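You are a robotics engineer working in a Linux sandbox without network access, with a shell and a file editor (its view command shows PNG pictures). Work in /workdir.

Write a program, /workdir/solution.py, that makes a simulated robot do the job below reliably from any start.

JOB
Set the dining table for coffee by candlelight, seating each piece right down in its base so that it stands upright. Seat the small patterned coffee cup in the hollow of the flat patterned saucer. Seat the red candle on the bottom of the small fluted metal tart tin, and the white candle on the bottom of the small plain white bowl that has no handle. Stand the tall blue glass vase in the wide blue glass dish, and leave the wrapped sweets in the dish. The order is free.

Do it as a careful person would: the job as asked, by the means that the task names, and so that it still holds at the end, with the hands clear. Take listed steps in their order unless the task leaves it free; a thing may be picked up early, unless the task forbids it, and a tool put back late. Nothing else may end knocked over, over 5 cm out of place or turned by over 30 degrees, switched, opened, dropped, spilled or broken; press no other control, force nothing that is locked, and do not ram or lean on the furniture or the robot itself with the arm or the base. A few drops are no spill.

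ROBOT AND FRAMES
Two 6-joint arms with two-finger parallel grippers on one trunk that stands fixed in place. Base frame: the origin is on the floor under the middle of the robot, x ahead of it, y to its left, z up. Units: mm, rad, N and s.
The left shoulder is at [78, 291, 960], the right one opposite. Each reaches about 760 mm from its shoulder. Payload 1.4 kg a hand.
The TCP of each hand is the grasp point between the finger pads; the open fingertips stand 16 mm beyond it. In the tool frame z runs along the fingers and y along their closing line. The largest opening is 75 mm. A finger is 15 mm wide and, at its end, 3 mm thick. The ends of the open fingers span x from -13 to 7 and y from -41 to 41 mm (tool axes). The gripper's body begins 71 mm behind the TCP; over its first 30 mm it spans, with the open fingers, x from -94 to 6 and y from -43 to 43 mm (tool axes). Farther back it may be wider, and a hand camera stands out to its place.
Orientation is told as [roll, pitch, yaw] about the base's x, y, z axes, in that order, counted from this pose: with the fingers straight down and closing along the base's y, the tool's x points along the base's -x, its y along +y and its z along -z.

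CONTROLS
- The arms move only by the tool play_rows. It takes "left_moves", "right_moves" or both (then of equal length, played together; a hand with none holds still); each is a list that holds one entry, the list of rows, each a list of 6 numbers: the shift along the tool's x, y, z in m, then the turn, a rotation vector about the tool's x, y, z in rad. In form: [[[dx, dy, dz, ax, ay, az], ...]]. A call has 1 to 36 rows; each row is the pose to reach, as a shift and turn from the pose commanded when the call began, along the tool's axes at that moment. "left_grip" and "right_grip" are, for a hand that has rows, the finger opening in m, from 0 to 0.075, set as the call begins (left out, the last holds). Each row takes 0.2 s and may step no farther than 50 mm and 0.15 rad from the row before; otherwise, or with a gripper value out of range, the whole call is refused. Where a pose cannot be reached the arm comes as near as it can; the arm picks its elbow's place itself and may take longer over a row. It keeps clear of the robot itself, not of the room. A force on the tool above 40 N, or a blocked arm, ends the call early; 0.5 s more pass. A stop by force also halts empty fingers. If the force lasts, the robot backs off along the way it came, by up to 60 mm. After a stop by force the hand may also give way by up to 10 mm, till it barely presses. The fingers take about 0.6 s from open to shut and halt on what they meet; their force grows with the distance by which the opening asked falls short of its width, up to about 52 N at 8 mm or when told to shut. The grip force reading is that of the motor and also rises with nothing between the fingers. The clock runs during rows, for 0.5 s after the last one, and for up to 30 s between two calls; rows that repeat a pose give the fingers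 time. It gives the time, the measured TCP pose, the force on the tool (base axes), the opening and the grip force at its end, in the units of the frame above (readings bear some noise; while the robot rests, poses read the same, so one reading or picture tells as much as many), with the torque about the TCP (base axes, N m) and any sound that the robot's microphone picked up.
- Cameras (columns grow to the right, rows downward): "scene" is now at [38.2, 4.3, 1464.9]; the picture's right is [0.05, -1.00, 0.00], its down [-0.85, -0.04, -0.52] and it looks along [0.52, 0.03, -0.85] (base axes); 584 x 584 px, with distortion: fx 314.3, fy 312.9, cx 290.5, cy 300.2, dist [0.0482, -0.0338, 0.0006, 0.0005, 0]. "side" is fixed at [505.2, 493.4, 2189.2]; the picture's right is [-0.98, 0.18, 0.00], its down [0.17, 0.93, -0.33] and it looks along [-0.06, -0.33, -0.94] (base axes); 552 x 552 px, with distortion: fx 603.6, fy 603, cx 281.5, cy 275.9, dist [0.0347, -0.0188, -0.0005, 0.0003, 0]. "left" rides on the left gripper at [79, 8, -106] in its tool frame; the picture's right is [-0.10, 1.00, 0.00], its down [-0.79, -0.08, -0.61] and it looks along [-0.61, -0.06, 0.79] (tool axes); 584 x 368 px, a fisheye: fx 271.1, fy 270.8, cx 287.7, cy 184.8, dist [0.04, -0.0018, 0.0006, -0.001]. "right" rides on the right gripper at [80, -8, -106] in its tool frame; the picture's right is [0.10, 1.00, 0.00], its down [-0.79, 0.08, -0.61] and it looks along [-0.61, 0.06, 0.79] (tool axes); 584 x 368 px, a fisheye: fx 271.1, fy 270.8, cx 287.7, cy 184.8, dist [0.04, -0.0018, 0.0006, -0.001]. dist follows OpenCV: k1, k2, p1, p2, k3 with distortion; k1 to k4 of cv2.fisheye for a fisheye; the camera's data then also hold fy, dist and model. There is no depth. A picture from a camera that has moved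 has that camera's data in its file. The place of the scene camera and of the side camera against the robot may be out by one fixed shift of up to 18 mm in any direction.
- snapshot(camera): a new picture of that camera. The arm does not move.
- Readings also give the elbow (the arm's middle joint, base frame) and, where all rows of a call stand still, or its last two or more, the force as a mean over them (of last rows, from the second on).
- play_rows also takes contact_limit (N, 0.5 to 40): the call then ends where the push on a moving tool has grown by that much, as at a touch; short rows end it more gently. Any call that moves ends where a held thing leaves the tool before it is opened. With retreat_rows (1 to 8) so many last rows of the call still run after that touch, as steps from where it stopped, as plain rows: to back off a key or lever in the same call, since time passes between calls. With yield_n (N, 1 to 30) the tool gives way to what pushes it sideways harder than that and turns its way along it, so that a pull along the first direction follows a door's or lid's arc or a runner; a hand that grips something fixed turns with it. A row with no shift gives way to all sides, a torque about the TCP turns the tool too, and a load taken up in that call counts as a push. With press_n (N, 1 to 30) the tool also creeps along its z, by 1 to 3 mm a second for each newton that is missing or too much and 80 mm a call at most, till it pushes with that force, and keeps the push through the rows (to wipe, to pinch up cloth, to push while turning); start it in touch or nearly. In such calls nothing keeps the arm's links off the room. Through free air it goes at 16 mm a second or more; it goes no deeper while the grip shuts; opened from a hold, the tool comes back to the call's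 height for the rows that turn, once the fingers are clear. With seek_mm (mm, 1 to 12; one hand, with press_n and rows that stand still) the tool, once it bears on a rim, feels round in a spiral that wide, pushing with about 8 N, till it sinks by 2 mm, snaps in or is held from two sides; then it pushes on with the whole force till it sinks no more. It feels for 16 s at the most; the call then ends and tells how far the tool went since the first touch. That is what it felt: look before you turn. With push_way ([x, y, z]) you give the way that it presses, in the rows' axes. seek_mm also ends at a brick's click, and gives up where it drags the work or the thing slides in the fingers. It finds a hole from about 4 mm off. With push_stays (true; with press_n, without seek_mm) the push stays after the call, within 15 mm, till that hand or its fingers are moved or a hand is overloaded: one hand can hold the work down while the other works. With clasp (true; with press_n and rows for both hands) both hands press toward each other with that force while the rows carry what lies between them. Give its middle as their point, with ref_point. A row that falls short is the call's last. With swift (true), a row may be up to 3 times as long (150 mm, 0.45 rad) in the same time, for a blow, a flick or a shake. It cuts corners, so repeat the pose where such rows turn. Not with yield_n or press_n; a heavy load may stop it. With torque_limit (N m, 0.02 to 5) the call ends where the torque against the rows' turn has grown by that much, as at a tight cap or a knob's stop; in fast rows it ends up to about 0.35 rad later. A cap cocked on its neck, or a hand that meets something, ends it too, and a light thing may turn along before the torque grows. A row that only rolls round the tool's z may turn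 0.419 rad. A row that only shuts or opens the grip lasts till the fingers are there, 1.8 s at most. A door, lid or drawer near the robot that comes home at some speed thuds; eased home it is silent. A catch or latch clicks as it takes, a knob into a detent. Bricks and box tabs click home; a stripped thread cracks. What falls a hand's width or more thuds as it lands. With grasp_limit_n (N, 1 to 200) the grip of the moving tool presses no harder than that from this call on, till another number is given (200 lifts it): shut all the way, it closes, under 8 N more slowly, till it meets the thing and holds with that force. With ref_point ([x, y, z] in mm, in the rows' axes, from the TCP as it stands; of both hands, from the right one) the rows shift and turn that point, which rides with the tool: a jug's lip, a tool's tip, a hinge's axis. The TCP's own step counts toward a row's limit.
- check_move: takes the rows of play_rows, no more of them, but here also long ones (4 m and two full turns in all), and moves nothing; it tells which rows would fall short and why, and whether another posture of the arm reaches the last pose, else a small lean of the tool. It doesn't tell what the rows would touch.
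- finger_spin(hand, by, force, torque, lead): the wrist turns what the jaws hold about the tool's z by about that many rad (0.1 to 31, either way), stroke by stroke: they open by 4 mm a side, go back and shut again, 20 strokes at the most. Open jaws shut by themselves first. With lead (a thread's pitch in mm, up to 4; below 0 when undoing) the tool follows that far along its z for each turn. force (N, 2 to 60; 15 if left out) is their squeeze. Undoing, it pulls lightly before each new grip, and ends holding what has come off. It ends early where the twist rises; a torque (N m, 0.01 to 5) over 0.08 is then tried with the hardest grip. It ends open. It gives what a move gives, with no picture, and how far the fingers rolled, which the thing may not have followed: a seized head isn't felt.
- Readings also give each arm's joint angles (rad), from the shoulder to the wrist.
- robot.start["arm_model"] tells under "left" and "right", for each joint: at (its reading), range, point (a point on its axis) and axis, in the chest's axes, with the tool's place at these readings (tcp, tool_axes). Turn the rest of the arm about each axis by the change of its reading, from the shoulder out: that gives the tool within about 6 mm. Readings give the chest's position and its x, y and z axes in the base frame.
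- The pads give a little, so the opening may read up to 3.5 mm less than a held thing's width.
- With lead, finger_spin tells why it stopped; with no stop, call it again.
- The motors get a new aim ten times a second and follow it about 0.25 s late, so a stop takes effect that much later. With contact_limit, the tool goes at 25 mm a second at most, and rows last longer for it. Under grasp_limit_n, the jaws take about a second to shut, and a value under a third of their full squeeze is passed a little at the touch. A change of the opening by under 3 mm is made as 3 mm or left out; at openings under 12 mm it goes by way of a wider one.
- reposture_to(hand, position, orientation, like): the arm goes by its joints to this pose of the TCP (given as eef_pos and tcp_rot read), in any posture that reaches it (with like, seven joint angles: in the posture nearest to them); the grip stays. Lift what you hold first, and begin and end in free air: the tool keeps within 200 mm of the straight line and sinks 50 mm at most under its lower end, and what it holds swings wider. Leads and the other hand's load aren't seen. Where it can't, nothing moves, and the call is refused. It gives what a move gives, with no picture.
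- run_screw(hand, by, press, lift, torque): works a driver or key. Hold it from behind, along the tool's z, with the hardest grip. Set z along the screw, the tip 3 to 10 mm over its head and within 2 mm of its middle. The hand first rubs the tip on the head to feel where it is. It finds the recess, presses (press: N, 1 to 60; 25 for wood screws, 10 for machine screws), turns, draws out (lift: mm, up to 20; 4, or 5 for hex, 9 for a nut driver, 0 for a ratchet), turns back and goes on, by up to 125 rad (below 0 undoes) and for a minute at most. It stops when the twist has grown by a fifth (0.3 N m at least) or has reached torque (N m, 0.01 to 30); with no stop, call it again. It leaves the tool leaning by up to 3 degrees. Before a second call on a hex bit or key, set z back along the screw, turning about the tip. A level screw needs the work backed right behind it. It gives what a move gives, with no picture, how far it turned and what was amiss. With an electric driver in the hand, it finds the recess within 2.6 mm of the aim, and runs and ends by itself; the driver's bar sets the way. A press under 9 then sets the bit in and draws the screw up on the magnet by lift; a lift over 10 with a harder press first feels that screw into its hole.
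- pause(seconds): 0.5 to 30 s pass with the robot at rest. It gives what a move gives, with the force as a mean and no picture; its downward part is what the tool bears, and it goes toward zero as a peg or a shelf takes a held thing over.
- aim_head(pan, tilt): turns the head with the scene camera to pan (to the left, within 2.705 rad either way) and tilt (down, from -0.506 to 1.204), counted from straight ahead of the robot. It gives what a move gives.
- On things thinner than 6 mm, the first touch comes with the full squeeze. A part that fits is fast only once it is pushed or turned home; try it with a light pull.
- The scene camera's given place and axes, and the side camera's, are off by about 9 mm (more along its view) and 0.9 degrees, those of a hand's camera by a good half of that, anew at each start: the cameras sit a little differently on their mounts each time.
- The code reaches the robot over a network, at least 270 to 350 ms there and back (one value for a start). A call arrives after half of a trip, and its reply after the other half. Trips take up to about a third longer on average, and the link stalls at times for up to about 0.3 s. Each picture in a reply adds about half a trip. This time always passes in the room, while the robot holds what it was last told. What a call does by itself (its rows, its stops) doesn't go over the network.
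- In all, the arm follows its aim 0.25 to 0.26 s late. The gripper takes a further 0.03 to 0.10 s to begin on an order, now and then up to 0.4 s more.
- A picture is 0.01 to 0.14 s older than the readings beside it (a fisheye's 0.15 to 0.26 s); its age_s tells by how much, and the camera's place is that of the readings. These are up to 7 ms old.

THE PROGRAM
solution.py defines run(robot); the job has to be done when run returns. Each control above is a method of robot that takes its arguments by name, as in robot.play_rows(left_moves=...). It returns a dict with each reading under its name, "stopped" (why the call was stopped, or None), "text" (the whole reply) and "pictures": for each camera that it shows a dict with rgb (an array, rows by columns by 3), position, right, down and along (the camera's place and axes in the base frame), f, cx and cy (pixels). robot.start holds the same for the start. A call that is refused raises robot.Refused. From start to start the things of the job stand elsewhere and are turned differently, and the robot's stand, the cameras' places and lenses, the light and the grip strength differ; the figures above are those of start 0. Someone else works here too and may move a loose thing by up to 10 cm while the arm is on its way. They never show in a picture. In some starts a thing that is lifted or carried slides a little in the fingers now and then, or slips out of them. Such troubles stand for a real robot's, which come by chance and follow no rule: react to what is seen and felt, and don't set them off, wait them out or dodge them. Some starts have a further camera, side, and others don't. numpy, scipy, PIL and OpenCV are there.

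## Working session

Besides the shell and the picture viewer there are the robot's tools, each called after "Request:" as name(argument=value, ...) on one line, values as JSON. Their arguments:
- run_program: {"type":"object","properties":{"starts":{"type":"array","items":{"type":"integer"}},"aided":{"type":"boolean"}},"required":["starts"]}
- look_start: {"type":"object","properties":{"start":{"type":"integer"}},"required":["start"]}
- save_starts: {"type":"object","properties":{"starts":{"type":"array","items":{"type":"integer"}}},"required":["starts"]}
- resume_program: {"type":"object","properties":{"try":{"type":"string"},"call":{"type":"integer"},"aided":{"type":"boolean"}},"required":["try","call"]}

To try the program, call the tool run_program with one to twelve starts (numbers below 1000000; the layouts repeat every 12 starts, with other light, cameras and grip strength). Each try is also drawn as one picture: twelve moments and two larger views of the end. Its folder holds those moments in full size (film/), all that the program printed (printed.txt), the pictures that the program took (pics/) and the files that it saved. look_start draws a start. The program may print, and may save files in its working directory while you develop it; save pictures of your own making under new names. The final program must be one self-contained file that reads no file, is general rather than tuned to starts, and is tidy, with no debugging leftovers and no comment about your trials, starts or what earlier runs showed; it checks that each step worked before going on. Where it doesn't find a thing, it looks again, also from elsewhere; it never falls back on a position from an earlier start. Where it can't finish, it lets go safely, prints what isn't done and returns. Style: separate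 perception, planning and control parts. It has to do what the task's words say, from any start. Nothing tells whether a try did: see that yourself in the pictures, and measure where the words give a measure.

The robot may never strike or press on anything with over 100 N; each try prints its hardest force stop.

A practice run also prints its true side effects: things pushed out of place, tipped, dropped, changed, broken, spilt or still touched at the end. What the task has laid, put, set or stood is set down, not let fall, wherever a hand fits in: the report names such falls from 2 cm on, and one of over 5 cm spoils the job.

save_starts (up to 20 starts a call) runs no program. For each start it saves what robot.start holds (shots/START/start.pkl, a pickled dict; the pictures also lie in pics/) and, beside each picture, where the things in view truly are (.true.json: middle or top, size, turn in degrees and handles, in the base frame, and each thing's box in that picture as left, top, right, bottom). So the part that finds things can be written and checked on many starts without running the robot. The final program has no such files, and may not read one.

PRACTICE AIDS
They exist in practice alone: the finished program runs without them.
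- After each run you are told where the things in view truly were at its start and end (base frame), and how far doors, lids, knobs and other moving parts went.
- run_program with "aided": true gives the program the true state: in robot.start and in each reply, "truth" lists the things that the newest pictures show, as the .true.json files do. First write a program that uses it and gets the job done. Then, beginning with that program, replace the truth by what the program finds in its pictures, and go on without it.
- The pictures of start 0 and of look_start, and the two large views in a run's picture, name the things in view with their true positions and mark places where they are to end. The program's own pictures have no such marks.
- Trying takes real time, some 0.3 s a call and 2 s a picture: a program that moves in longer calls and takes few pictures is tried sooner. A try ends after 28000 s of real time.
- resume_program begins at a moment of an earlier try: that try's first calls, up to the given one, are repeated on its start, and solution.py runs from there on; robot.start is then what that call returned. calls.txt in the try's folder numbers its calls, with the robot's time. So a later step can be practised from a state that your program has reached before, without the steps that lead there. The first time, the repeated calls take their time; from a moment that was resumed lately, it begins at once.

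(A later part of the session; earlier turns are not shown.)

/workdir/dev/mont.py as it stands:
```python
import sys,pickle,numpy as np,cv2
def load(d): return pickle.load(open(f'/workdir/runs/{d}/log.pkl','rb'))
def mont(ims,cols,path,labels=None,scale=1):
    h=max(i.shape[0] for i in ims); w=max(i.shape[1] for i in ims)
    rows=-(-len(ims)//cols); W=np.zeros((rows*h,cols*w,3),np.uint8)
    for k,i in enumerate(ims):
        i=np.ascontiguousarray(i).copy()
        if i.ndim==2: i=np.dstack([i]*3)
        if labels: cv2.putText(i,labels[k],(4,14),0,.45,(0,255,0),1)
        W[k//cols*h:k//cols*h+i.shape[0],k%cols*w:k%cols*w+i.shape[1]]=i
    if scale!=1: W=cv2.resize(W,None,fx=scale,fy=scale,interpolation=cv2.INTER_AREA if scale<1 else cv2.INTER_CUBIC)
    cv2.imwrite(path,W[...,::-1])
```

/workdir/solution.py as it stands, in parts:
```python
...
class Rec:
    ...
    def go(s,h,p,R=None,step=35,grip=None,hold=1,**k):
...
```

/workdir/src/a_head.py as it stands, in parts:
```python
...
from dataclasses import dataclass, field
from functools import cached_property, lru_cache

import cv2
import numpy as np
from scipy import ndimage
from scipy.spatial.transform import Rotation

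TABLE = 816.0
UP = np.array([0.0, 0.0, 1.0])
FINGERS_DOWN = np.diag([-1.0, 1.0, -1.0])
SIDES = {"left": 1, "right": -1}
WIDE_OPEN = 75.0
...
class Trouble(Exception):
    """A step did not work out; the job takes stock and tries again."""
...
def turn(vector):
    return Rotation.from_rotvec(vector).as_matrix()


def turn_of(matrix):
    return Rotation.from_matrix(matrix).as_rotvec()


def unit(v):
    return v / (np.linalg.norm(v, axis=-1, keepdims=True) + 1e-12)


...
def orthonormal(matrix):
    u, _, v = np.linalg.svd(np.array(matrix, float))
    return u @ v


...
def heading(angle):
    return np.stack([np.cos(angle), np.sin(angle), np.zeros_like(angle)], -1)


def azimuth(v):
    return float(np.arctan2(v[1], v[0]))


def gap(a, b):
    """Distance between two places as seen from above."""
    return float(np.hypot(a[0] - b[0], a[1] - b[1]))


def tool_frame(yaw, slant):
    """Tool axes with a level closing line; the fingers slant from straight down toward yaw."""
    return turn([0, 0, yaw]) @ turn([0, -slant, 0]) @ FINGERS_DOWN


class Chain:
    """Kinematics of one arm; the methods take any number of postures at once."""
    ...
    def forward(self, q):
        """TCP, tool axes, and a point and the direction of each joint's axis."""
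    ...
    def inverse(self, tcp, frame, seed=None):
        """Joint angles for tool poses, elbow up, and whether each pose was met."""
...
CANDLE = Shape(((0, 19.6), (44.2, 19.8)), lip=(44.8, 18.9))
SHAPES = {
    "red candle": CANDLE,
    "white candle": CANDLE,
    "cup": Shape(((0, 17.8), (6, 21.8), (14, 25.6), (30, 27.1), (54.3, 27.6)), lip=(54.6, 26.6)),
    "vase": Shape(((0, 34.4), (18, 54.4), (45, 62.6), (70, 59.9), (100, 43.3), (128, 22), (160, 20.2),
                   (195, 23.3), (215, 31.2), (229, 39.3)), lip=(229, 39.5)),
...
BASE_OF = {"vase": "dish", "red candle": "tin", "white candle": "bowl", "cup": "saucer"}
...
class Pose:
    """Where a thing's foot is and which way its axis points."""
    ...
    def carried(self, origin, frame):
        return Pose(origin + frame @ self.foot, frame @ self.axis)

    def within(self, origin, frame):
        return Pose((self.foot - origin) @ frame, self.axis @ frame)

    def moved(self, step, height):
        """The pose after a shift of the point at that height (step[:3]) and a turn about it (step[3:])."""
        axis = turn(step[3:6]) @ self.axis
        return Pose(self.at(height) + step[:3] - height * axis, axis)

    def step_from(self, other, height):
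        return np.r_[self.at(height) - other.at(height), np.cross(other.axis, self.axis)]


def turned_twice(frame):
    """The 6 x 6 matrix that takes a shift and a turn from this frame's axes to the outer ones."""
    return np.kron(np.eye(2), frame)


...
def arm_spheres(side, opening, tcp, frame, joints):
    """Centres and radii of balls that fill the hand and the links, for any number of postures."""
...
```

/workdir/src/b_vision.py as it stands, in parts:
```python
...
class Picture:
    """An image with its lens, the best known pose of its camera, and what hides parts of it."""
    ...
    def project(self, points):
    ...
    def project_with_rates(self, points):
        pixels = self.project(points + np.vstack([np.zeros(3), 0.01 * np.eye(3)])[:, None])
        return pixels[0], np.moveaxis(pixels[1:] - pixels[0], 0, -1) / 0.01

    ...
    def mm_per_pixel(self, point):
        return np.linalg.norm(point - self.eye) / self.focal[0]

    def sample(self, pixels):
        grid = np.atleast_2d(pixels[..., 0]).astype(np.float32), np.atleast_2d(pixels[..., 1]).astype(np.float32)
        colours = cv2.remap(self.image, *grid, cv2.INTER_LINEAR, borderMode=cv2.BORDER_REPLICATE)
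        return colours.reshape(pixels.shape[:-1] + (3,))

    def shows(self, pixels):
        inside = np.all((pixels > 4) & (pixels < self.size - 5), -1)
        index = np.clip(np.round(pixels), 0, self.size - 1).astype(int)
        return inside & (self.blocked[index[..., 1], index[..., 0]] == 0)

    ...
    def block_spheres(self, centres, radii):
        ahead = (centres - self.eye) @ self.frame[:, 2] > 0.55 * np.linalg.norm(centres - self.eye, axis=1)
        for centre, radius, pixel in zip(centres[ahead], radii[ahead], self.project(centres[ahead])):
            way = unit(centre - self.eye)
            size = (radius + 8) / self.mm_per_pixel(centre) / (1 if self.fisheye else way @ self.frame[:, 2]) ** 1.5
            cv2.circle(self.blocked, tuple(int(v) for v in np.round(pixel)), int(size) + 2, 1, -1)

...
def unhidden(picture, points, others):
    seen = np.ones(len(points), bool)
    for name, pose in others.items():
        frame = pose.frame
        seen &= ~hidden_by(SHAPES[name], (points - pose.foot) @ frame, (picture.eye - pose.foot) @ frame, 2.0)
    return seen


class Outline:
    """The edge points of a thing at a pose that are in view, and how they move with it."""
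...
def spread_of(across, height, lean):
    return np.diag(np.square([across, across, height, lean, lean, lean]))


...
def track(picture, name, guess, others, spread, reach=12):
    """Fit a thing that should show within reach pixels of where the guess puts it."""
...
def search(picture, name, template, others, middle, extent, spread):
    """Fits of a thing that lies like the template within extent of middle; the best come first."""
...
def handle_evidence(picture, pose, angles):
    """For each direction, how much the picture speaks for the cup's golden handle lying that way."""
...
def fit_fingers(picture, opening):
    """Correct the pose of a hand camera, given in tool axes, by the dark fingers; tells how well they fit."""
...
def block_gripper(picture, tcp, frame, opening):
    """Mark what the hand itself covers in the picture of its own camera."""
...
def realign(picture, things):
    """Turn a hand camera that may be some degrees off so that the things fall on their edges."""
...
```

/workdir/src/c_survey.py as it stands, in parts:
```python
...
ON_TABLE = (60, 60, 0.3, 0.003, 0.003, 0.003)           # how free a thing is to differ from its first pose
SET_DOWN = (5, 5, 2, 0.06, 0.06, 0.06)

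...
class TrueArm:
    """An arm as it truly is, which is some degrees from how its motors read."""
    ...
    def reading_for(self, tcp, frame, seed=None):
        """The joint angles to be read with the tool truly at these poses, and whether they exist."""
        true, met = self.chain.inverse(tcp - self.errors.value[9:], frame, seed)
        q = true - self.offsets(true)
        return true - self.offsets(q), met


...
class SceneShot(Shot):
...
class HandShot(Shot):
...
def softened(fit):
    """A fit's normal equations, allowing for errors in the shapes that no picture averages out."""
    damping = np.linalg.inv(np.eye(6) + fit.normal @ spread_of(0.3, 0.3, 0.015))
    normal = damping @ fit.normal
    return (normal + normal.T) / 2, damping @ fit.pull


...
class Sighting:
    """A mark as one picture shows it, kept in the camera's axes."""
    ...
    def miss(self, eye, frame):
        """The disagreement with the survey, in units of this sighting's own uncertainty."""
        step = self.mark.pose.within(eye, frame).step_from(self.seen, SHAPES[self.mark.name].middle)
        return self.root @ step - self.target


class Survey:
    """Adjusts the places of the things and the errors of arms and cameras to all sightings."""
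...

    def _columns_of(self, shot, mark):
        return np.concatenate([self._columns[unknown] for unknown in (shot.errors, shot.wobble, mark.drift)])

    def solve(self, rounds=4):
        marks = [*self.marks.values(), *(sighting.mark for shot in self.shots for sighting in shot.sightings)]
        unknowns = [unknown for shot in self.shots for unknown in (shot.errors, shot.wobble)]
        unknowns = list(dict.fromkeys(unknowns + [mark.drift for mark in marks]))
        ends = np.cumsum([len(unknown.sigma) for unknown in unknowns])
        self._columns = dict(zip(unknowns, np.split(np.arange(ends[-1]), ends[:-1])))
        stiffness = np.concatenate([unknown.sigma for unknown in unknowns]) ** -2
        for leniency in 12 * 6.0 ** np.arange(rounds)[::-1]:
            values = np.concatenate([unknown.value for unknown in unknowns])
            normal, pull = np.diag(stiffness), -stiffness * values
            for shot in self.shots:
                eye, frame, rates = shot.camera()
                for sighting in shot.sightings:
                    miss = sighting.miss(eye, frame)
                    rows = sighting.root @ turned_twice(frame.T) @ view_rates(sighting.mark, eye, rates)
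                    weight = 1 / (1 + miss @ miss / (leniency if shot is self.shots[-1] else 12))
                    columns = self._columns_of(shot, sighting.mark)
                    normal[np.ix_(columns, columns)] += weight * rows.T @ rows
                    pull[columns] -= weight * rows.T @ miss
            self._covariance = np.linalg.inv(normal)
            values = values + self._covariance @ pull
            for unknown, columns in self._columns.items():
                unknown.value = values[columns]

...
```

```bash
cd /workdir; cat > src/d_lookout.py <<'E'


# ======================================================================================
# Perception: looking
# ======================================================================================

SLIDE = np.diag(np.square([6, 1, 6, 0.04, 0.12, 0.04]))         # how a piece may slide in the fingers (tool axes)
TABLE_TOP = np.array([640.0, 0.0]), (260, 620)                  # middle and half size of where things may stand
SURE, LIKELY = 0.42, 0.3                                        # outline scores for a new find and an expected one


class Held:
    """A piece in the fingers, with its pose in tool axes."""

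    def __init__(self, name, pose):
        self.name, self.pose, self.slid = name, pose, False
        self._anchor, self._spread = pose, spread_of(1, 1, 0.02)

    def observe(self, picture, tcp, frame, others, tool_spread):
        """Follow the piece in a picture; tells whether it showed."""
        axes, middle = turned_twice(frame), SHAPES[self.name].middle
        anchor = self._anchor.carried(tcp, frame)
        firm, loose = (axes @ spread @ axes.T + tool_spread for spread in (self._spread, self._spread + SLIDE))
        reach = int(np.clip(14 / picture.mm_per_pixel(tcp), 6, 30))
        fit = track(picture, self.name, anchor, others, loose, reach)
        if fit is None or fit.score < LIKELY:
            return False
        normal, pull = softened(fit)
        off = fit.pose.step_from(anchor, middle)

        def settled(spread):
            stiffness = np.linalg.inv(spread)
            step = np.linalg.solve(normal + stiffness, pull - stiffness @ off)
            cost = step @ normal @ step - 2 * pull @ step + (step + off) @ stiffness @ (step + off)
            return cost, fit.pose.moved(step, middle).within(tcp, frame), np.linalg.inv(normal + stiffness)

        (firm_cost, self.pose, _), (loose_cost, slid_pose, slid_spread) = settled(firm), settled(loose)
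        if firm_cost > loose_cost + 12:
            self._anchor = self.pose = slid_pose
            self._spread, self.slid = axes.T @ slid_spread @ axes + spread_of(0.5, 0.5, 0.01), True
        return True


class Lookout:
    """Takes pictures and keeps the survey up to date with them."""

    def __init__(self, robot, arms):
        self.robot, self.arms, self.survey = robot, arms, Survey()
        self.handle_angles = np.radians(np.arange(0, 360, 5))
        self.handle_votes = {}
        self.overview = None
        self._head_turned = False
        self._given_mounts, self._finger_fits = {}, {side: [] for side in arms}
        for side, arm in arms.items():
            camera = Picture(robot.start["pictures"][side])
            tcp, frame, _, _ = arm.chain.forward(arm.q)
            arm.true.mount = self._given_mounts[side] = (camera.eye - tcp) @ frame, frame.T @ camera.frame

    @property
    def handle(self):
        """The direction of the cup's handle, or None."""
        votes = self.handle_votes.get(self.survey.marks.get("cup"))
        return None if votes is None else self.handle_angles[ndimage.gaussian_filter1d(votes, 1, mode="wrap").argmax()]

    def aim_head(self, pan, tilt):
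        self.robot.aim_head(pan=pan, tilt=tilt)
        self._head_turned = (pan, tilt) != HEAD_AHEAD

    def look(self, camera, *wanted):
        """Take a picture; wanted things are searched for if they are not where they were. Returns what it shows."""
        picture = Picture(self.robot.snapshot(camera=camera)["pictures"][camera])
        shot = self._scene_shot(picture) if camera == "scene" else self._hand_shot(picture, self.arms[camera])
        self.survey.shots.append(shot)
        self._adjust(picture, shot, rounds=1)
        self._block_arms(picture, camera)
        if camera != "scene" and not self.calibrated(camera):
            realign(picture, self.survey.things)
        seen = self._follow_held(picture, camera)
        self._follow_marks(picture, shot, wanted)
        self._find(picture, shot, [name for name in wanted if self._is_missing(picture, shot, name)])
        seen |= {sighting.mark.name for sighting in shot.sightings}
        if "cup" in seen and "cup" in self.survey.marks:
            self._vote_on_handle(picture)
        if camera == "scene":
            self.overview = picture
        elif shot.sightings:
            self.arms[camera].true.last_shot = shot
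        return seen

    def calibrated(self, side):
        return any(len(shot.sightings) >= 3 for shot in self.survey.shots if shot.errors is self.arms[side].true.errors)

    def _scene_shot(self, picture):
        return SceneShot(self.survey.scene_errors, picture, 15 if self._head_turned else 1)

    def _hand_shot(self, picture, arm):
        eye, axes = self._given_mounts[arm.side]
        frame = picture.frame @ axes.T
        arm.read_pose(picture.eye - frame @ eye, frame)
        if arm.held is None and len(self._finger_fits[arm.side]) < 4:
            self._calibrate_mount(picture, arm)
        heavy = arm.held is not None and arm.held.name == "vase"
        return HandShot(arm.true, arm.q, 4 if heavy else 1)

    def _calibrate_mount(self, picture, arm):
        picture.eye, picture.frame = self._given_mounts[arm.side]
        quality = fit_fingers(picture, arm.width)
        if quality > 0.4:
            fits = self._finger_fits[arm.side]
            fits.append((picture.eye, picture.frame))
            arm.true.mount = np.median([eye for eye, _ in fits], 0), orthonormal(np.median([f for _, f in fits], 0))

    def _adjust(self, picture, shot, rounds=4):
        self.survey.solve(rounds)
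        picture.eye, picture.frame, _ = shot.camera()

    def _block_arms(self, picture, camera):
        for side, arm in self.arms.items():
            if side == camera:
                block_gripper(picture, *self._tool_behind(picture, arm), arm.width)
            else:
                picture.block_spheres(*arm_spheres(side, arm.width, *arm.true.pose(arm.q)))

    @staticmethod
    def _tool_behind(picture, arm):
        """The TCP and tool axes of the hand whose camera took the picture."""
        frame = picture.frame @ arm.true.mount[1].T
        return picture.eye - frame @ arm.true.mount[0], frame

    def _tool_in(self, picture, arm):
        tcp, frame, _ = arm.true.pose(arm.q)
        own = np.linalg.norm(picture.eye - tcp - frame @ arm.true.mount[0]) < 50
        return self._tool_behind(picture, arm) if own else (tcp, frame)

    def _others(self, picture, name):
        """The poses of all things but one, those in the hands included."""
        things = self.survey.things
        for arm in self.arms.values():
            if arm.held:
                things[arm.held.name] = arm.held.pose.carried(*self._tool_in(picture, arm))
        things.pop(name, None)
        return things

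    def _follow_held(self, picture, camera):
        seen = set()
        for side, arm in self.arms.items():
            if arm.held and camera in (side, "scene"):
                tool_spread = spread_of(3, 3, 0.02) * (camera == "scene")
                others = self._others(picture, arm.held.name)
                if arm.held.observe(picture, *self._tool_in(picture, arm), others, tool_spread):
                    seen.add(arm.held.name)
        return seen

    def _follow_marks(self, picture, shot, wanted):
        """Sight the marks where they are expected, once more if that shifts the view, and note which have moved."""
        for _ in range(3):
            fits = {mark: fit for mark in self.survey.marks.values() if (fit := self._track(picture, shot, mark))}
            shot.sightings = [Sighting(mark, fit, picture) for mark, fit in fits.items()]
            feet = {mark: picture.project(mark.pose.foot) for mark in fits}
            self._adjust(picture, shot)
            if all(np.linalg.norm(picture.project(mark.pose.foot) - pixel) < 4 for mark, pixel in feet.items()):
                break
        for sighting in list(shot.sightings):
            if np.linalg.norm(sighting.miss(picture.eye, picture.frame)) > 5:
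                shot.sightings.remove(sighting)

    def _track(self, picture, shot, mark):
        spread = self.survey.spread(shot, mark)
        _, rates = picture.project_with_rates(mark.pose.foot[None])
        doubt = np.sqrt(np.linalg.eigvalsh(rates[0] @ spread[:3, :3] @ rates[0].T).max())
        fit = track(picture, mark.name, mark.pose, self._others(picture, mark.name),
                    spread + spread_of(1.5, 1.5, 0.015), int(np.clip(2.5 * doubt + 3, 4, 16)))
        return fit if fit and fit.score > LIKELY and fit.share > 0.3 else None

    def _is_missing(self, picture, shot, name):
        """Whether a thing is unknown, or should show plainly and does not."""
        if any(arm.held and arm.held.name == name for arm in self.arms.values()):
            return False
        mark = self.survey.marks.get(name)
        return mark is None or (all(sighting.mark is not mark for sighting in shot.sightings)
                                and Outline(picture, name, mark.pose, self._others(picture, name)).share > 0.4)

    def _find(self, picture, shot, names):
        """Search for these things and give each the place that suits it best."""
        places, scores = [], {}
        for name in names:
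            others = {other: pose for other, pose in self._others(picture, name).items() if other not in names}
            area = (self.survey.marks[name].pose.foot, (130, 130)) if name in self.survey.marks else TABLE_TOP
            for fit in search(picture, name, Pose(TABLE * UP), others, *area, spread_of(15, 6, 0.03))[::-1]:
                if fit.score > SURE:
                    same = [i for i, foot in enumerate(places) if gap(foot, fit.pose.foot) < 40]
                    places += [] if same else [fit.pose.foot]
                    scores[name, same[0] if same else len(places) - 1] = fit
        table = [[scores[name, i].score if (name, i) in scores else 0 for i in range(len(places))] for name in names]
        if places:
            for row, i in zip(*linear_sum_assignment(table, maximize=True)):
                if fit := scores.get((names[row], i)):
                    mark = self.survey.place(names[row], Pose(np.r_[fit.pose.foot[:2], TABLE]))
                    shot.sightings.append(Sighting(mark, fit, picture))
            self._adjust(picture, shot)

    def _vote_on_handle(self, picture):
        mark = self.survey.marks["cup"]
        votes = handle_evidence(picture, mark.pose, self.handle_angles) / picture.mm_per_pixel(mark.pose.foot) ** 0.5
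        self.handle_votes[mark] = self.handle_votes.get(mark, 0) + votes
E
cat > src/e_plan.py <<'E'


# ======================================================================================
# Planning
# ======================================================================================

@dataclass(frozen=True)
class Grip:
    """How a piece is taken and let go. A stand-off is (up, back) from the grasp."""
    height: float               # of the TCP above the piece's foot
    slants: tuple               # of the fingers from the piece's axis, in degrees, the handiest first
    width: float
    force: float
    release: float              # the opening that lets go
    stand_offs: tuple           # where the hand stops to look on its way in; it leaves the same way
    aim: float                  # how well the piece is centred before it goes down
    tolerance: float            # how far off centre it may end


CANDLE_GRIP = Grip(34, (22, 14, 6, 30, 36, 42, 46, 50, 53, 56), 40, 25, 53, ((80, 35), (42, 8)), 1.2, 5)
GRIPS = {
    "vase": Grip(158, (78, 82, 72), 41, 45, WIDE_OPEN, ((10, 190), (5, 120), (0, 60)), 3, 16),
    "red candle": CANDLE_GRIP,
    "white candle": CANDLE_GRIP,
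    "cup": Grip(39, (22, 14, 6, 30, 38, 45, 52), 55, 22, WIDE_OPEN, ((80, 35), (42, 8)), 1.5, 7),
}
HEAD_AHEAD = (0.0, 0.9)
SIDE_YAWS = np.radians([0, 10, -10, 20, -20, 30, -30, 42, -42, 55, -55, 70, -70])
MAP_BELOW = 150                 # a distance map begins this far below the thing's foot


@lru_cache
def distance_map(name):
    """The signed distance from a thing over height and radius, in steps of 1 mm."""
    shape = SHAPES[name]
    z, r = np.mgrid[-MAP_BELOW:400, 0:330]
    outside = np.interp(z, *np.array(shape.profile).T)
    solid = (z >= 0) & (z <= shape.height) & (r <= outside)
    if shape.seat is not None:
        solid &= (z <= shape.seat) | (r > outside - 3)
    if shape is CANDLE:
        solid |= (z >= 0) & (z <= shape.height + 9) & (r <= 1)
    return ndimage.distance_transform_edt(~solid) - ndimage.distance_transform_edt(solid)


def distance_to(name, pose, points):
    local, table = (points - pose.foot) @ pose.frame, distance_map(name)
    rows = np.clip(local[..., 2] + MAP_BELOW + 0.5, 0, table.shape[0] - 1).astype(int)
    return table[rows, np.minimum(np.hypot(local[..., 0], local[..., 1]) + 0.5, table.shape[1] - 1).astype(int)]


def surface_points(name, pose):
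    ring = heading(np.arange(16) * np.pi / 8)
    return np.vstack([ring * r + z * UP for z, r in SHAPES[name].profile]) @ pose.frame.T + pose.foot


def seat_in(base, pose):
    return Pose(pose.at(SHAPES[base].seat))


def grasp_at(height, slant):
    """A piece's pose in tool axes when it is held at that height with that slant."""
    axis = UP @ tool_frame(0, np.radians(slant))
    return Pose(-height * axis, axis)


def tool_for(grasp, target, yaw, stand_off=(0, 0)):
    """TCP and tool axes that bring a piece, held as grasp says, to the target; yaw may be an array."""
    across = unit(np.array([0, 1, 0]) - grasp.axis[1] * grasp.axis)
    level = np.array([np.cross(across, grasp.axis), across, grasp.axis])
    frame = target.frame @ turn(np.multiply.outer(yaw, UP)) @ level
    return stood_off(target.foot - frame @ grasp.foot, frame, stand_off), frame


def stood_off(tcp, frame, stand_off):
    up, back = stand_off
    return tcp + up * UP - back * unit(np.cross(frame[..., 1], UP))


def straight(start, end, spacing=10):
    """Poses along the straight way between two tool poses."""
    twist = turn_of(end[1] @ start[1].T)
    length = max(np.linalg.norm(end[0] - start[0]), 250 * np.linalg.norm(twist))
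    share = np.linspace(0, 1, 2 + int(length / spacing))[:, None]
    return start[0] + share * (end[0] - start[0]), turn(share * twist) @ start[1]


def joint_margin(chain, q):
    """How far the joints are from their stops, and the elbow from being stretched."""
    return np.minimum(np.minimum(q - chain.limits[:, 0], chain.limits[:, 1] - q).min(-1), q[..., 2] - 0.38)


@dataclass
class Plan:
    """Which hand takes a piece how, and where it puts it: in its base, or at a spot on the way there."""
    name: str
    side: str
    grasp: Pose
    yaw: float
    spot: Pose = None


class Planner:
    """Finds grasps, places and routes that are in reach and clear of the things."""

    def __init__(self, lookout, arms):
        self.lookout, self.survey, self.arms = lookout, lookout.survey, arms

    def room(self, arm, q, opening, things, held=None):
        """For each posture, how far each part of the arm and of what it holds is from the table and the things."""
        tcp, frame, joints = arm.true.pose(q)
        centres, radii = arm_spheres(arm.side, opening, tcp, frame, joints)
        if held:
            points = surface_points(held.name, held.pose)
            centres = np.concatenate([centres, points @ np.swapaxes(frame, -1, -2) + tcp[..., None, :]], -2)
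            radii = np.r_[radii, np.zeros(len(points))]
        room = centres[..., 2] - TABLE
        for name, pose in things.items():
            room = np.minimum(room, distance_to(name, pose, centres))
        cup, handle = self.survey.marks.get("cup"), self.lookout.handle
        if handle is not None and "cup" in things and gap(things["cup"].foot, cup.pose.foot) < 1:
            for swing in (-0.15, 0.15):
                for height in (24, 38):
                    ball = cup.pose.at(height) + 40 * heading(handle + swing)
                    room = np.minimum(room, np.linalg.norm(centres - ball, axis=-1) - 10)
        return room - radii

    def best_yaw(self, arm, name, grasp, target, opening, lift=(0, 0), yaws=SIDE_YAWS):
        """The cost and the yaw of the best way to have a piece at the target; the cost is inf if there is none."""
        yaw = azimuth(target.foot - arm.chain.pivot) + yaws
        poses = [tool_for(grasp, target, yaw, off) for off in (lift, (0, 0), *GRIPS[name].stand_offs)]
        q, met = arm.true.reading_for(*(np.array(part) for part in zip(*poses)))
        margin = np.where(met, joint_margin(arm.chain, q), -1).min(0)
        usable = margin > 0.03
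        if not usable.any():
            return np.inf, 0.0
        room = self.room(arm, q[1:, usable], opening, {**self.survey.things, name: target}).min(0)
        cost = (np.square(yaws[usable]) + 2 * np.exp(-margin[usable] / 0.12) + 0.5 * np.exp(-room / 6).sum(-1)
                + np.where(room.min(-1) > 1.5, 0, np.inf))
        return cost.min(), yaw[usable][cost.argmin()]

    def _costs(self, name, target, opening, lift):
        """best_yaw for each hand and slant."""
        grip = GRIPS[name]
        return {(side, slant): self.best_yaw(arm, name, grasp_at(grip.height, slant), target, opening, lift)
                for side, arm in self.arms.items() for slant in grip.slants}

    @staticmethod
    def lift_over(base):
        """The stand-off at which a piece clears the rim of its base."""
        return SHAPES[base].height - SHAPES[base].seat + 14, 10

    def plan(self, name):
        """How to get a piece to its base, or nearer to it; None if there is no way."""
        grip, base, things = GRIPS[name], BASE_OF[name], self.survey.things
        picks = self._costs(name, things[name], WIDE_OPEN, (25, 0))
        seats = self._costs(name, seat_in(base, things[base]), grip.release, self.lift_over(base))

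        def cheapest(first, second):
            return min((first[way][0] + second[way][0] + 0.15 * grip.slants.index(way[1]), way) for way in first)

        (cost, way), spot = cheapest(picks, seats), None
        if cost == np.inf and min(picks.values())[0] < np.inf and min(seats.values())[0] < np.inf:
            for place in self.free_spots(name, np.array([450, 0]), 24):
                stops = self._costs(name, place, WIDE_OPEN, (25, 0))
                (there, first_way), (onward, _) = cheapest(picks, stops), cheapest(stops, seats)
                if there + onward < cost:
                    cost, way, spot = there + onward, first_way, place
        return Plan(name, way[0], grasp_at(grip.height, way[1]), picks[way][1], spot) if cost < np.inf else None

    def free_spots(self, name, near, count):
        """Places on bare cloth among the things where a piece could stand, the nearest to near first."""
        shape, things = SHAPES[name], self.survey.things
        table = cv2.convexHull(np.vstack([mark.pose.foot + SHAPES[mark.name].profile[0][1] * heading(np.arange(12) / 2)
                                          for mark in self.survey.all_marks()])[:, :2].astype(np.float32))
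        body = surface_points(name, Pose(np.zeros(3)))
        spots = []
        for foot in sorted((np.array([x, y, TABLE]) for x in range(380, 800, 20) for y in range(-600, 601, 20)),
                           key=lambda foot: gap(foot, near)):
            if (cv2.pointPolygonTest(table, (foot[0], foot[1]), True) > shape.profile[0][1] - 10
                    and all(gap(foot, spot.foot) > 30 for spot in spots)
                    and all(distance_to(other, pose, body + foot).min() > 14
                            and gap(foot, pose.foot) > SHAPES[other].radius + 10
                            for other, pose in things.items() if other != name)
                    and self.lookout.is_bare(foot, shape.radius)):
                spots.append(Pose(foot))
                if len(spots) == count:
                    break
        return spots

    def path(self, arm, start, end, seed):
        """The postures along a straight way, and whether the arm can take them all."""
        q, met = arm.true.reading_for(*straight(start, end), seed)
        return q, met.all() and joint_margin(arm.chain, q[1:]).min() > -0.03

    def route(self, arm, goal):
        """The shortest clear path to a tool pose, rising and drawing back at either end as need be."""
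        start, things = arm.pose, self.survey.things
        opening = arm.width

        def tightest(q):
            return self.room(arm, q, opening, things, arm.held).min()

        def exits(pose, seed):
            found = []
            for up, back in product((0, 25, 55, 100, 170, 250), (0, 60, 130, 220)):
                via = stood_off(*pose, (up, back)), pose[1]
                q, possible = self.path(arm, pose, via, seed)
                if possible or up == back == 0:
                    found.append((via, q, tightest(q), np.hypot(up, back)))
            return found

        end, _ = arm.true.reading_for(*goal)
        wanted = min(14 if arm.held else 22, tightest(arm.q) - 2, tightest(end) - 2)
        pairs = sorted(product(exits(start, arm.q), exits(goal, end)),
                       key=lambda pair: pair[0][3] + pair[1][3] + np.linalg.norm(pair[0][0][0] - pair[1][0][0]))
        best, best_room = None, -np.inf
        for (first, out, out_room, _), (last, back, back_room, _) in pairs:
            if min(out_room, back_room) > best_room:
                between, possible = self.path(arm, first, last, (out[-1] + back[-1]) / 2)
                room = min(out_room, back_room, tightest(between)) if possible else -np.inf
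                if room > best_room:
                    best, best_room = np.vstack([arm.q, out[1:], between[1:], back[-2::-1]]), room
                if room >= wanted:
                    break
        if best_room < min(wanted, 3):
            raise Trouble(f"the {arm.side} hand has no clear route")
        return best
E
cat > src/f_control.py <<'E'


# ======================================================================================
# Control
# ======================================================================================

DEAD_BAND = np.array([4, 13, 13, 11, 5, 4]) / 1000      # how far each joint trails its command, at a guess
MOST_ROWS = 36
FREE, LADEN, CAREFUL, GENTLE = 28, 18, 9, 3             # paces, in mm a row


class Friction:
    """Learns for each joint a steady lag behind the command, and a further one against the motion."""

    def __init__(self):
        self.lags = np.c_[np.zeros(6), DEAD_BAND]
        self.doubts = np.array([np.diag([band, band / 3]) ** 2 for band in DEAD_BAND])

    def lag(self, directions):
        return self.lags[:, 0] + directions * self.lags[:, 1]

    def unsettle(self, steady, opposing=0.0):
        self.doubts[:, 0, 0] += np.square(steady)
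        self.doubts[:, 1, 1] += np.square(opposing)

    def learn(self, directions, lags):
        for joint in np.flatnonzero(directions):
            terms, doubt = np.array([1, directions[joint]]), self.doubts[joint]
            gain = doubt @ terms / (terms @ doubt @ terms + 0.001 ** 2)
            self.lags[joint] += gain * (lags[joint] - terms @ self.lags[joint])
            self.doubts[joint] = doubt - np.outer(gain, terms @ doubt)
        self.lags[:, 1] = np.clip(self.lags[:, 1], 0.1 * DEAD_BAND, 3 * DEAD_BAND)


class Arm:
    """One arm with its hand. Postures are joint angles as read; poses are true ones."""

    def __init__(self, robot, side):
        start = robot.start
        self.robot, self.side = robot, side
        self.chain = Chain(start["arm_model"][side], start["chest position"], start["chest axes"])
        self.true, self.friction = TrueArm(side, self.chain), Friction()
        self.held = None
        self._read(start)
        self._command = self.q

    @property
    def pose(self):
        return self.true.pose(self.q)[:2]

    def read_pose(self, tcp, frame):
        self.q, _ = self.chain.inverse(tcp, frame, self.q)

    def _read(self, reply):
        self.q = np.array(reply[f"{self.side}_joint angles"])[self.chain.joints]
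        frame = Rotation.from_euler("xyz", reply[f"{self.side}_tcp_rot"]).as_matrix() @ FINGERS_DOWN
        self.read_pose(reply[f"{self.side}_eef_pos"], frame)
        self.width = reply[f"{self.side}_width"]

    def _play(self, commands, opening=None, **options):
        """Send commanded postures as rows; raises Trouble if the call is cut short."""
        tcp, frame, _, _ = self.chain.forward(np.vstack([self._command, commands]))
        rows = np.c_[(tcp[1:] - tcp[0]) @ frame[0] / 1000, turn_of(frame[0].T @ frame[1:])]
        options[f"{self.side}_moves"] = [rows.tolist()]
        if opening is not None:
            options[f"{self.side}_grip"] = opening / 1000
        reply = self.robot.play_rows(**options)
        self._read(reply)
        self._command = commands[-1]
        fell_short = any("out of reach" in key for key in reply)
        if reply["stopped"] or fell_short:
            self._command = self.q + self.friction.lag(0)
            self.friction.unsettle(DEAD_BAND)
            raise Trouble(f"the {self.side} arm stopped: {reply['stopped'] or 'out of reach'}")

    def _distances(self, path):
        """The length of each step of a path, with turns counted as lengths."""
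        tcp, frame, _, _ = self.chain.forward(path)
        turns = np.linalg.norm(turn_of(np.swapaxes(frame[:-1], 1, 2) @ frame[1:]), axis=1)
        return np.maximum(np.linalg.norm(np.diff(tcp, axis=0), axis=1), 320 * turns)

    def follow(self, path, pace, touching=False):
        """Take the joints along a path, easing in and out; touching: it may end against something."""
        steps = np.maximum(self._distances(path), 220 * np.abs(np.diff(path, axis=0)).max(1)) + 1e-6
        along = np.r_[0, np.cumsum(steps)]
        count = int(along[-1] / pace) + 3
        if count > MOST_ROWS - 4:
            half = int(np.clip(np.searchsorted(along, along[-1] / 2), 1, len(path) - 2))
            self.follow(path[:half + 1], pace)
            return self.follow(np.vstack([self.q, path[half + 1:]]), pace, touching)
        speeds = np.minimum(np.minimum(np.arange(count), np.arange(count)[::-1]) + 1, 3)
        stations = np.cumsum(speeds) / speeds.sum() * along[-1]
        at, directions, commands = self.q, np.zeros(6), [self._command]
        for q in np.array([np.interp(stations, along, angles) for angles in path.T]).T:
            moving = np.abs(q - at) > 0.0006
            directions = np.where(moving, np.sign(q - at), directions)
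            at = np.where(moving, q, at)
            command = np.where(moving, q + self.friction.lag(directions), commands[-1])
            parts = 1 + int(self._distances(np.array([commands[-1], command]))[0] / 44)
            commands += list(np.linspace(commands[-1], command, parts + 1)[1:])
        for first in range(1, len(commands), MOST_ROWS):
            self._play(np.array(commands[first:first + MOST_ROWS]))
        self.friction.unsettle(0.0004 + along[-1] / 40000, along[-1] / 150000)
        if not touching:
            self.friction.learn(directions, self._command - self.q)

    def reach(self, goal, pace=CAREFUL, within=np.inf, touching=False):
        """Go straight to a tool pose, and on until the TCP is within so many mm of it."""
        for _ in range(4):
            path, _ = self.true.reading_for(*straight(self.pose, goal), self.q)
            self.follow(np.vstack([self.q, path[1:]]), pace, touching)
            if np.linalg.norm(self.pose[0] - goal[0]) <= within:
                break

    def relax(self):
        """Stop pushing: command the posture that the arm has come to."""
        self._play(np.linspace(self._command, self.q + self.friction.lag(0), 4)[1:])

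    def shut(self, force):
        self._play(np.array([self._command] * 8), 0, grasp_limit_n=force)

    def open(self, opening):
        self.held = None
        self._play(np.array([self._command] * 3), opening)
E
cat > src/g_job.py <<'E'


# ======================================================================================
# The job
# ======================================================================================

MOST_ATTEMPTS = 6               # for each piece


def park_pose(side):
    return np.array([240.0, 480 * SIDES[side], 1030]), tool_frame(0.7 * SIDES[side], 0.2)


def viewpoints(side):
    """Poses from which a hand's camera overlooks its half of the table."""
    sign = SIDES[side]
    return [(np.array([x, y * sign, z], float), tool_frame(yaw * sign, slant))
            for x, y, z, yaw, slant in ((390, 300, 1000, 0, 0.3), (420, 160, 1030, -0.3, 0.45),
                                        (400, 460, 1020, 0.1, 0.4))]


class Job:
    def __init__(self, robot):
        self.arms = {side: Arm(robot, side) for side in SIDES}
        self.lookout = Lookout(robot, self.arms)
        self.survey = self.lookout.survey
        self.planner = Planner(self.lookout, self.arms)

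    def run(self):
        self.get_ready()
        attempts = dict.fromkeys(BASE_OF, 0)
        while todo := [name for name in BASE_OF if not self.is_seated(name) and attempts[name] < MOST_ATTEMPTS]:
            name = min(todo, key=lambda piece: attempts[piece] // 3)
            attempts[name] += 1
            try:
                self.carry(name)
            except Trouble as trouble:
                print(f"{name}: {trouble}")
                self.recover()
            self.take_stock()
        for name, base in BASE_OF.items():
            print(f"The {name} is {'' if self.is_seated(name) else 'NOT '}seated in the {base}.")

    def get_ready(self):
        self.lookout.aim_head(*HEAD_AHEAD)
        self.take_stock()

    def take_stock(self):
        for arm in self.arms.values():
            self.park(arm)
        self.lookout.look("scene", *SHAPES)

    def calibrate(self, arm):
        for viewpoint in viewpoints(arm.side):
            if self.lookout.calibrated(arm.side):
                return
            self.travel(arm, viewpoint)
            self.lookout.look(arm.side)

    def is_seated(self, name):
        things, base = self.survey.things, BASE_OF[name]
        if name not in things or base not in things:
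            return False
        piece, seat = things[name], seat_in(base, things[base])
        return (gap(piece.foot, seat.foot) < GRIPS[name].tolerance and abs(piece.foot[2] - seat.foot[2]) < 3
                and piece.lean < 0.09)

    def travel(self, arm, goal):
        arm.follow(self.planner.route(arm, goal), LADEN if arm.held else FREE)

    def park(self, arm):
        goal = park_pose(arm.side)
        if np.linalg.norm(arm.pose[0] - goal[0]) > 40:
            self.travel(arm, goal)

    def plan(self, name):
        if name not in self.survey.marks or BASE_OF[name] not in self.survey.marks:
            raise Trouble("it or its base is not to be seen")
        plan = self.planner.plan(name)
        if plan is None:
            raise Trouble("no hand can take it to its base")
        return plan

    def carry(self, name):
        arm = self.arms[self.plan(name).side]
        self.calibrate(arm)
        plan = self.plan(name)
        arm = self.arms[plan.side]
        self.pick(arm, plan)
        self.put(arm, plan.spot)

    def pick(self, arm, plan):
        name, grip = plan.name, GRIPS[plan.name]
        planned = self.survey.things[name]

        def goal(stand_off):
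            return tool_for(plan.grasp, self.survey.things[name], plan.yaw, stand_off)

        def check():
            if name not in self.lookout.look(arm.side, name):
                raise Trouble("it is no longer where it was")
            if gap(self.survey.things[name].foot, planned.foot) > 25:
                raise Trouble("it has been moved")

        self.travel(arm, goal(grip.stand_offs[0]))
        check()
        for stand_off in grip.stand_offs[1:]:
            arm.reach(goal(stand_off), LADEN, within=4)
            check()
        for _ in range(3):
            arm.reach(goal((0, 0)), within=2)
            check()
            if np.linalg.norm(arm.pose[0] - goal((0, 0))[0]) < 2.5:
                break
        arm.shut(grip.force)
        if not -5 < arm.width - grip.width < 4:
            raise Trouble(f"the fingers shut to {arm.width:.0f} mm")
        pose = self.survey.marks.pop(name).pose.within(*arm.pose)
        arm.held = Held(name, Pose(pose.foot - [0, pose.at(grip.height)[1], 0], pose.axis))
        self.lookout.look(arm.side)
        tcp, frame = arm.pose
        arm.friction.unsettle(0.02 if name == "vase" else 0.003)
        arm.reach((tcp + 25 * UP, frame), within=5)
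        self.lookout.look(arm.side)

    def put(self, arm, spot):
        name = arm.held.name
        grip, base = GRIPS[name], None if spot else BASE_OF[name]
        lift, wanted = (self.planner.lift_over(base), [base]) if base else ((25, 0), [])

        def target():
            return spot or seat_in(base, self.survey.things[base])

        def goal(stand_off):
            return tool_for(arm.held.pose, target(), yaw, stand_off)

        def look():
            self.lookout.look(arm.side, *wanted)
            if name == "vase":
                self.lookout.look("scene", *wanted)

        for _ in range(4):
            cost, yaw = self.planner.best_yaw(arm, name, arm.held.pose, target(), grip.release, lift)
            if cost == np.inf:
                raise Trouble("its place is out of reach")
            self.travel(arm, goal(lift))
            look()
            if np.linalg.norm(arm.pose[0] - goal(lift)[0]) < 12:
                break
        for _ in range(4):
            arm.reach(goal((10, 0)), within=grip.aim)
            look()
            if gap(arm.held.pose.carried(*arm.pose).foot, target().foot) < grip.aim * 1.3:
                break
        for depth in (4, 8, 12):
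            tcp, frame = goal((-depth - 4 * (name == "vase"), 0))
            arm.reach((tcp, frame), GENTLE, touching=True)
            if arm.pose[0][2] - tcp[2] > 2:
                break
        arm.relax()
        look()
        pose = arm.held.pose.carried(*arm.pose)
        arm.open(grip.release)
        arm.friction.unsettle(0.02 if name == "vase" else 0.003)
        if base:
            self.survey.place(base, self.survey.things[base], NUDGED)
            self.survey.place(name, Pose(np.r_[pose.foot[:2], target().foot[2]]), SET_DOWN)
        else:
            self.survey.place(name, Pose(np.r_[pose.foot[:2], TABLE]), NUDGED)
        tcp, frame = arm.pose
        for stand_off in grip.stand_offs[::-1][:2]:
            arm.reach((stood_off(tcp, frame, stand_off), frame))
            self.lookout.look(arm.side, name, *wanted)
        arm.open(WIDE_OPEN)

    def recover(self):
        for arm in self.arms.values():
            if np.linalg.norm(arm.pose[0] - park_pose(arm.side)[0]) > 40:
                arm.open(WIDE_OPEN)
                tcp, frame = arm.pose
                level = frame[2, 2] > -0.4
                arm.reach((stood_off(tcp, frame, (0, 70) if level else (45, 10)), frame))


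def run(robot):
    Job(robot).run()
E
python3 - <<'E'
p='src/a_head.py'; s=open(p).read()
s=s.replace("from functools import cached_property, lru_cache\n","from functools import cached_property, lru_cache\nfrom itertools import product\n").replace("from scipy.spatial","from scipy.optimize import linear_sum_assignment\nfrom scipy.spatial")
open(p,'w').write(s)
p='src/c_survey.py'; s=open(p).read()
s=s.replace("SET_DOWN = (","NUDGED = (3, 3, 0.3, 0.003, 0.003, 0.003)\nSET_DOWN = (")
s=s.replace('''    def _columns_of(''','''    def all_marks(self):
        """The marks of now and of earlier."""
        return [*self.marks.values(), *(sighting.mark for shot in self.shots for sighting in shot.sightings)]

    def _columns_of(''')
s=s.replace('''        marks = [*self.marks.values(), *(sighting.mark for shot in self.shots for sighting in shot.sightings)]
        unknowns =''','''        unknowns =''').replace("for mark in marks]","for mark in self.all_marks()]")
open(p,'w').write(s)
p='src/d_lookout.py'; s=open(p).read()
s=s.replace('''    def _scene_shot(''','''    def is_bare(self, foot, radius):
        """Whether the last scene picture shows nothing but cloth around this place."""
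        points = foot + np.vstack([share * radius * heading(np.arange(25) / 4) for share in (0.3, 0.6, 1.0)])
        pixels = self.overview.project(points)
        seen = self.overview.shows(pixels) & unhidden(self.overview, points, self.survey.things)
        colours = self.overview.sample(pixels)[seen] / self.overview.cloth
        foreign = (colours.min(1) < 0.6 * colours.max(1)) | (colours.max(1) < 0.4)
        return seen.mean() > 0.6 and foreign.sum() <= 1

    def _scene_shot(''')
open(p,'w').write(s)
E
cat > src/z_dev.py <<'E'


# ---- dev only ----
import pickle, time, traceback
class Rec:
    def __init__(s, robot):
        s.r = robot; s.start = robot.start; s.Refused = robot.Refused; s.log = [('start', {}, robot.start, '')]
    def __getattr__(s, name):
        def call(**k):
            tag = '>'.join(f.name for f in traceback.extract_stack()[:-1] if f.name not in ('run', '<module>', '_play', 'main'))[-70:]
            r = getattr(s.r, name)(**k)
            s.log.append((name, k, r, tag))
            return r
        return call
_run = run
def run(robot):
    rec = Rec(robot); t = time.process_time()
    try:
        DEV(rec)
    finally:
        print('calls', len(rec.log), 'cpu %.0f' % (time.process_time() - t))
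        for n, k, r, tag in rec.log:
            if 'pictures' in r: r['pictures'].pop('side', None)
        pickle.dump(rec.log, open('log.pkl', 'wb'))
DEV = _run
E
cat > dev/build.sh <<'E'
#!/bin/bash
# build.sh [dev|final] [extra file]
cd /workdir
if [ "$1" = final ]; then cat src/[a-y]_*.py > solution.py; else cat src/[a-z]_*.py $2 > solution.py; fi
python3 -c "import ast;ast.parse(open('solution.py').read())" && wc -l solution.py
E
chmod +x dev/build.sh
cat > dev/x_survey.py <<'E'
def DEV(robot):
    job = Job(robot)
    robot.aim_head(pan=0., tilt=0.9)
    for arm in job.arms.values(): job.park(arm)
    robot.snapshot(camera='scene')
    for side, arm in job.arms.items():
        for v in viewpoints(side)[:2]:
            job.travel(arm, v); print(side, np.round(arm.pose[0]-v[0],1)); robot.snapshot(camera=side)
        job.park(arm)
E
cat > dev/fake.py <<'E'
from lib import *
class Fake:
    """kinematic stand-in: ideal arms, start pictures"""
    class Refused(Exception): pass
    def __init__(s,n):
        s.start=pickle.load(open(f'/workdir/shots/{n}/start.pkl','rb')); s.st=dict(s.start); s.n=0
        s.ch={h:Chain(s.start['arm_model'][h],s.start['chest position'],s.start['chest axes']) for h in SIDES}
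        s.p={h:(np.array(s.start[h+'_eef_pos']),Rotation.from_euler('xyz',s.start[h+'_tcp_rot']).as_matrix()@FINGERS_DOWN) for h in SIDES}
    def aim_head(s,**k): return s.st
    def snapshot(s,camera): return {'pictures':s.start['pictures']}
    def play_rows(s,**k):
        for h in SIDES:
            if h+'_moves' in k:
                rows=np.array(k[h+'_moves'][0]); assert len(rows)<=36
                d=np.diff(np.vstack([np.zeros(6),rows]),axis=0); print(h,len(rows),'rows max',np.linalg.norm(d[:,:3],axis=1).max().round(3),np.linalg.norm(d[:,3:],axis=1).max().round(3))
                p,R=s.p[h]; p=p+R@rows[-1,:3]*1000; R=R@turn(rows[-1,3:]); s.p[h]=p,R
                q,ok=s.ch[h].inverse(p,R); s.st[h+'_joint angles']=np.insert(q,2,0); s.st[h+'_eef_pos']=p; s.st[h+'_tcp_rot']=Rotation.from_matrix(R@FINGERS_DOWN).as_euler('xyz')
        return s.st
if __name__=='__main__':
    import time
    exec(open('x_survey.py').read()); t=time.time(); DEV(Fake(4)); print(time.time()-t)
E
cd dev; python3 fake.py
```

```text
left 14 rows max 0.03 0.061
right 11 rows max 0.024 0.09
left 11 rows max 0.028 0.085
left [ 0.  -0.9  0. ]
left 8 rows max 0.024 0.055
left [-0.1 -0.3  0. ]
left 16 rows max 0.027 0.082
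right 11 rows max 0.029 0.086
right [ 5.7  0.5 -6.8]
right 8 rows max 0.024 0.055
right [-0.1  0.2 -0.1]
right 16 rows max 0.027 0.075
3.0614166259765625
```

```bash
cd /workdir; dev/build.sh dev dev/x_survey.py
```

```text
1684 solution.py
```

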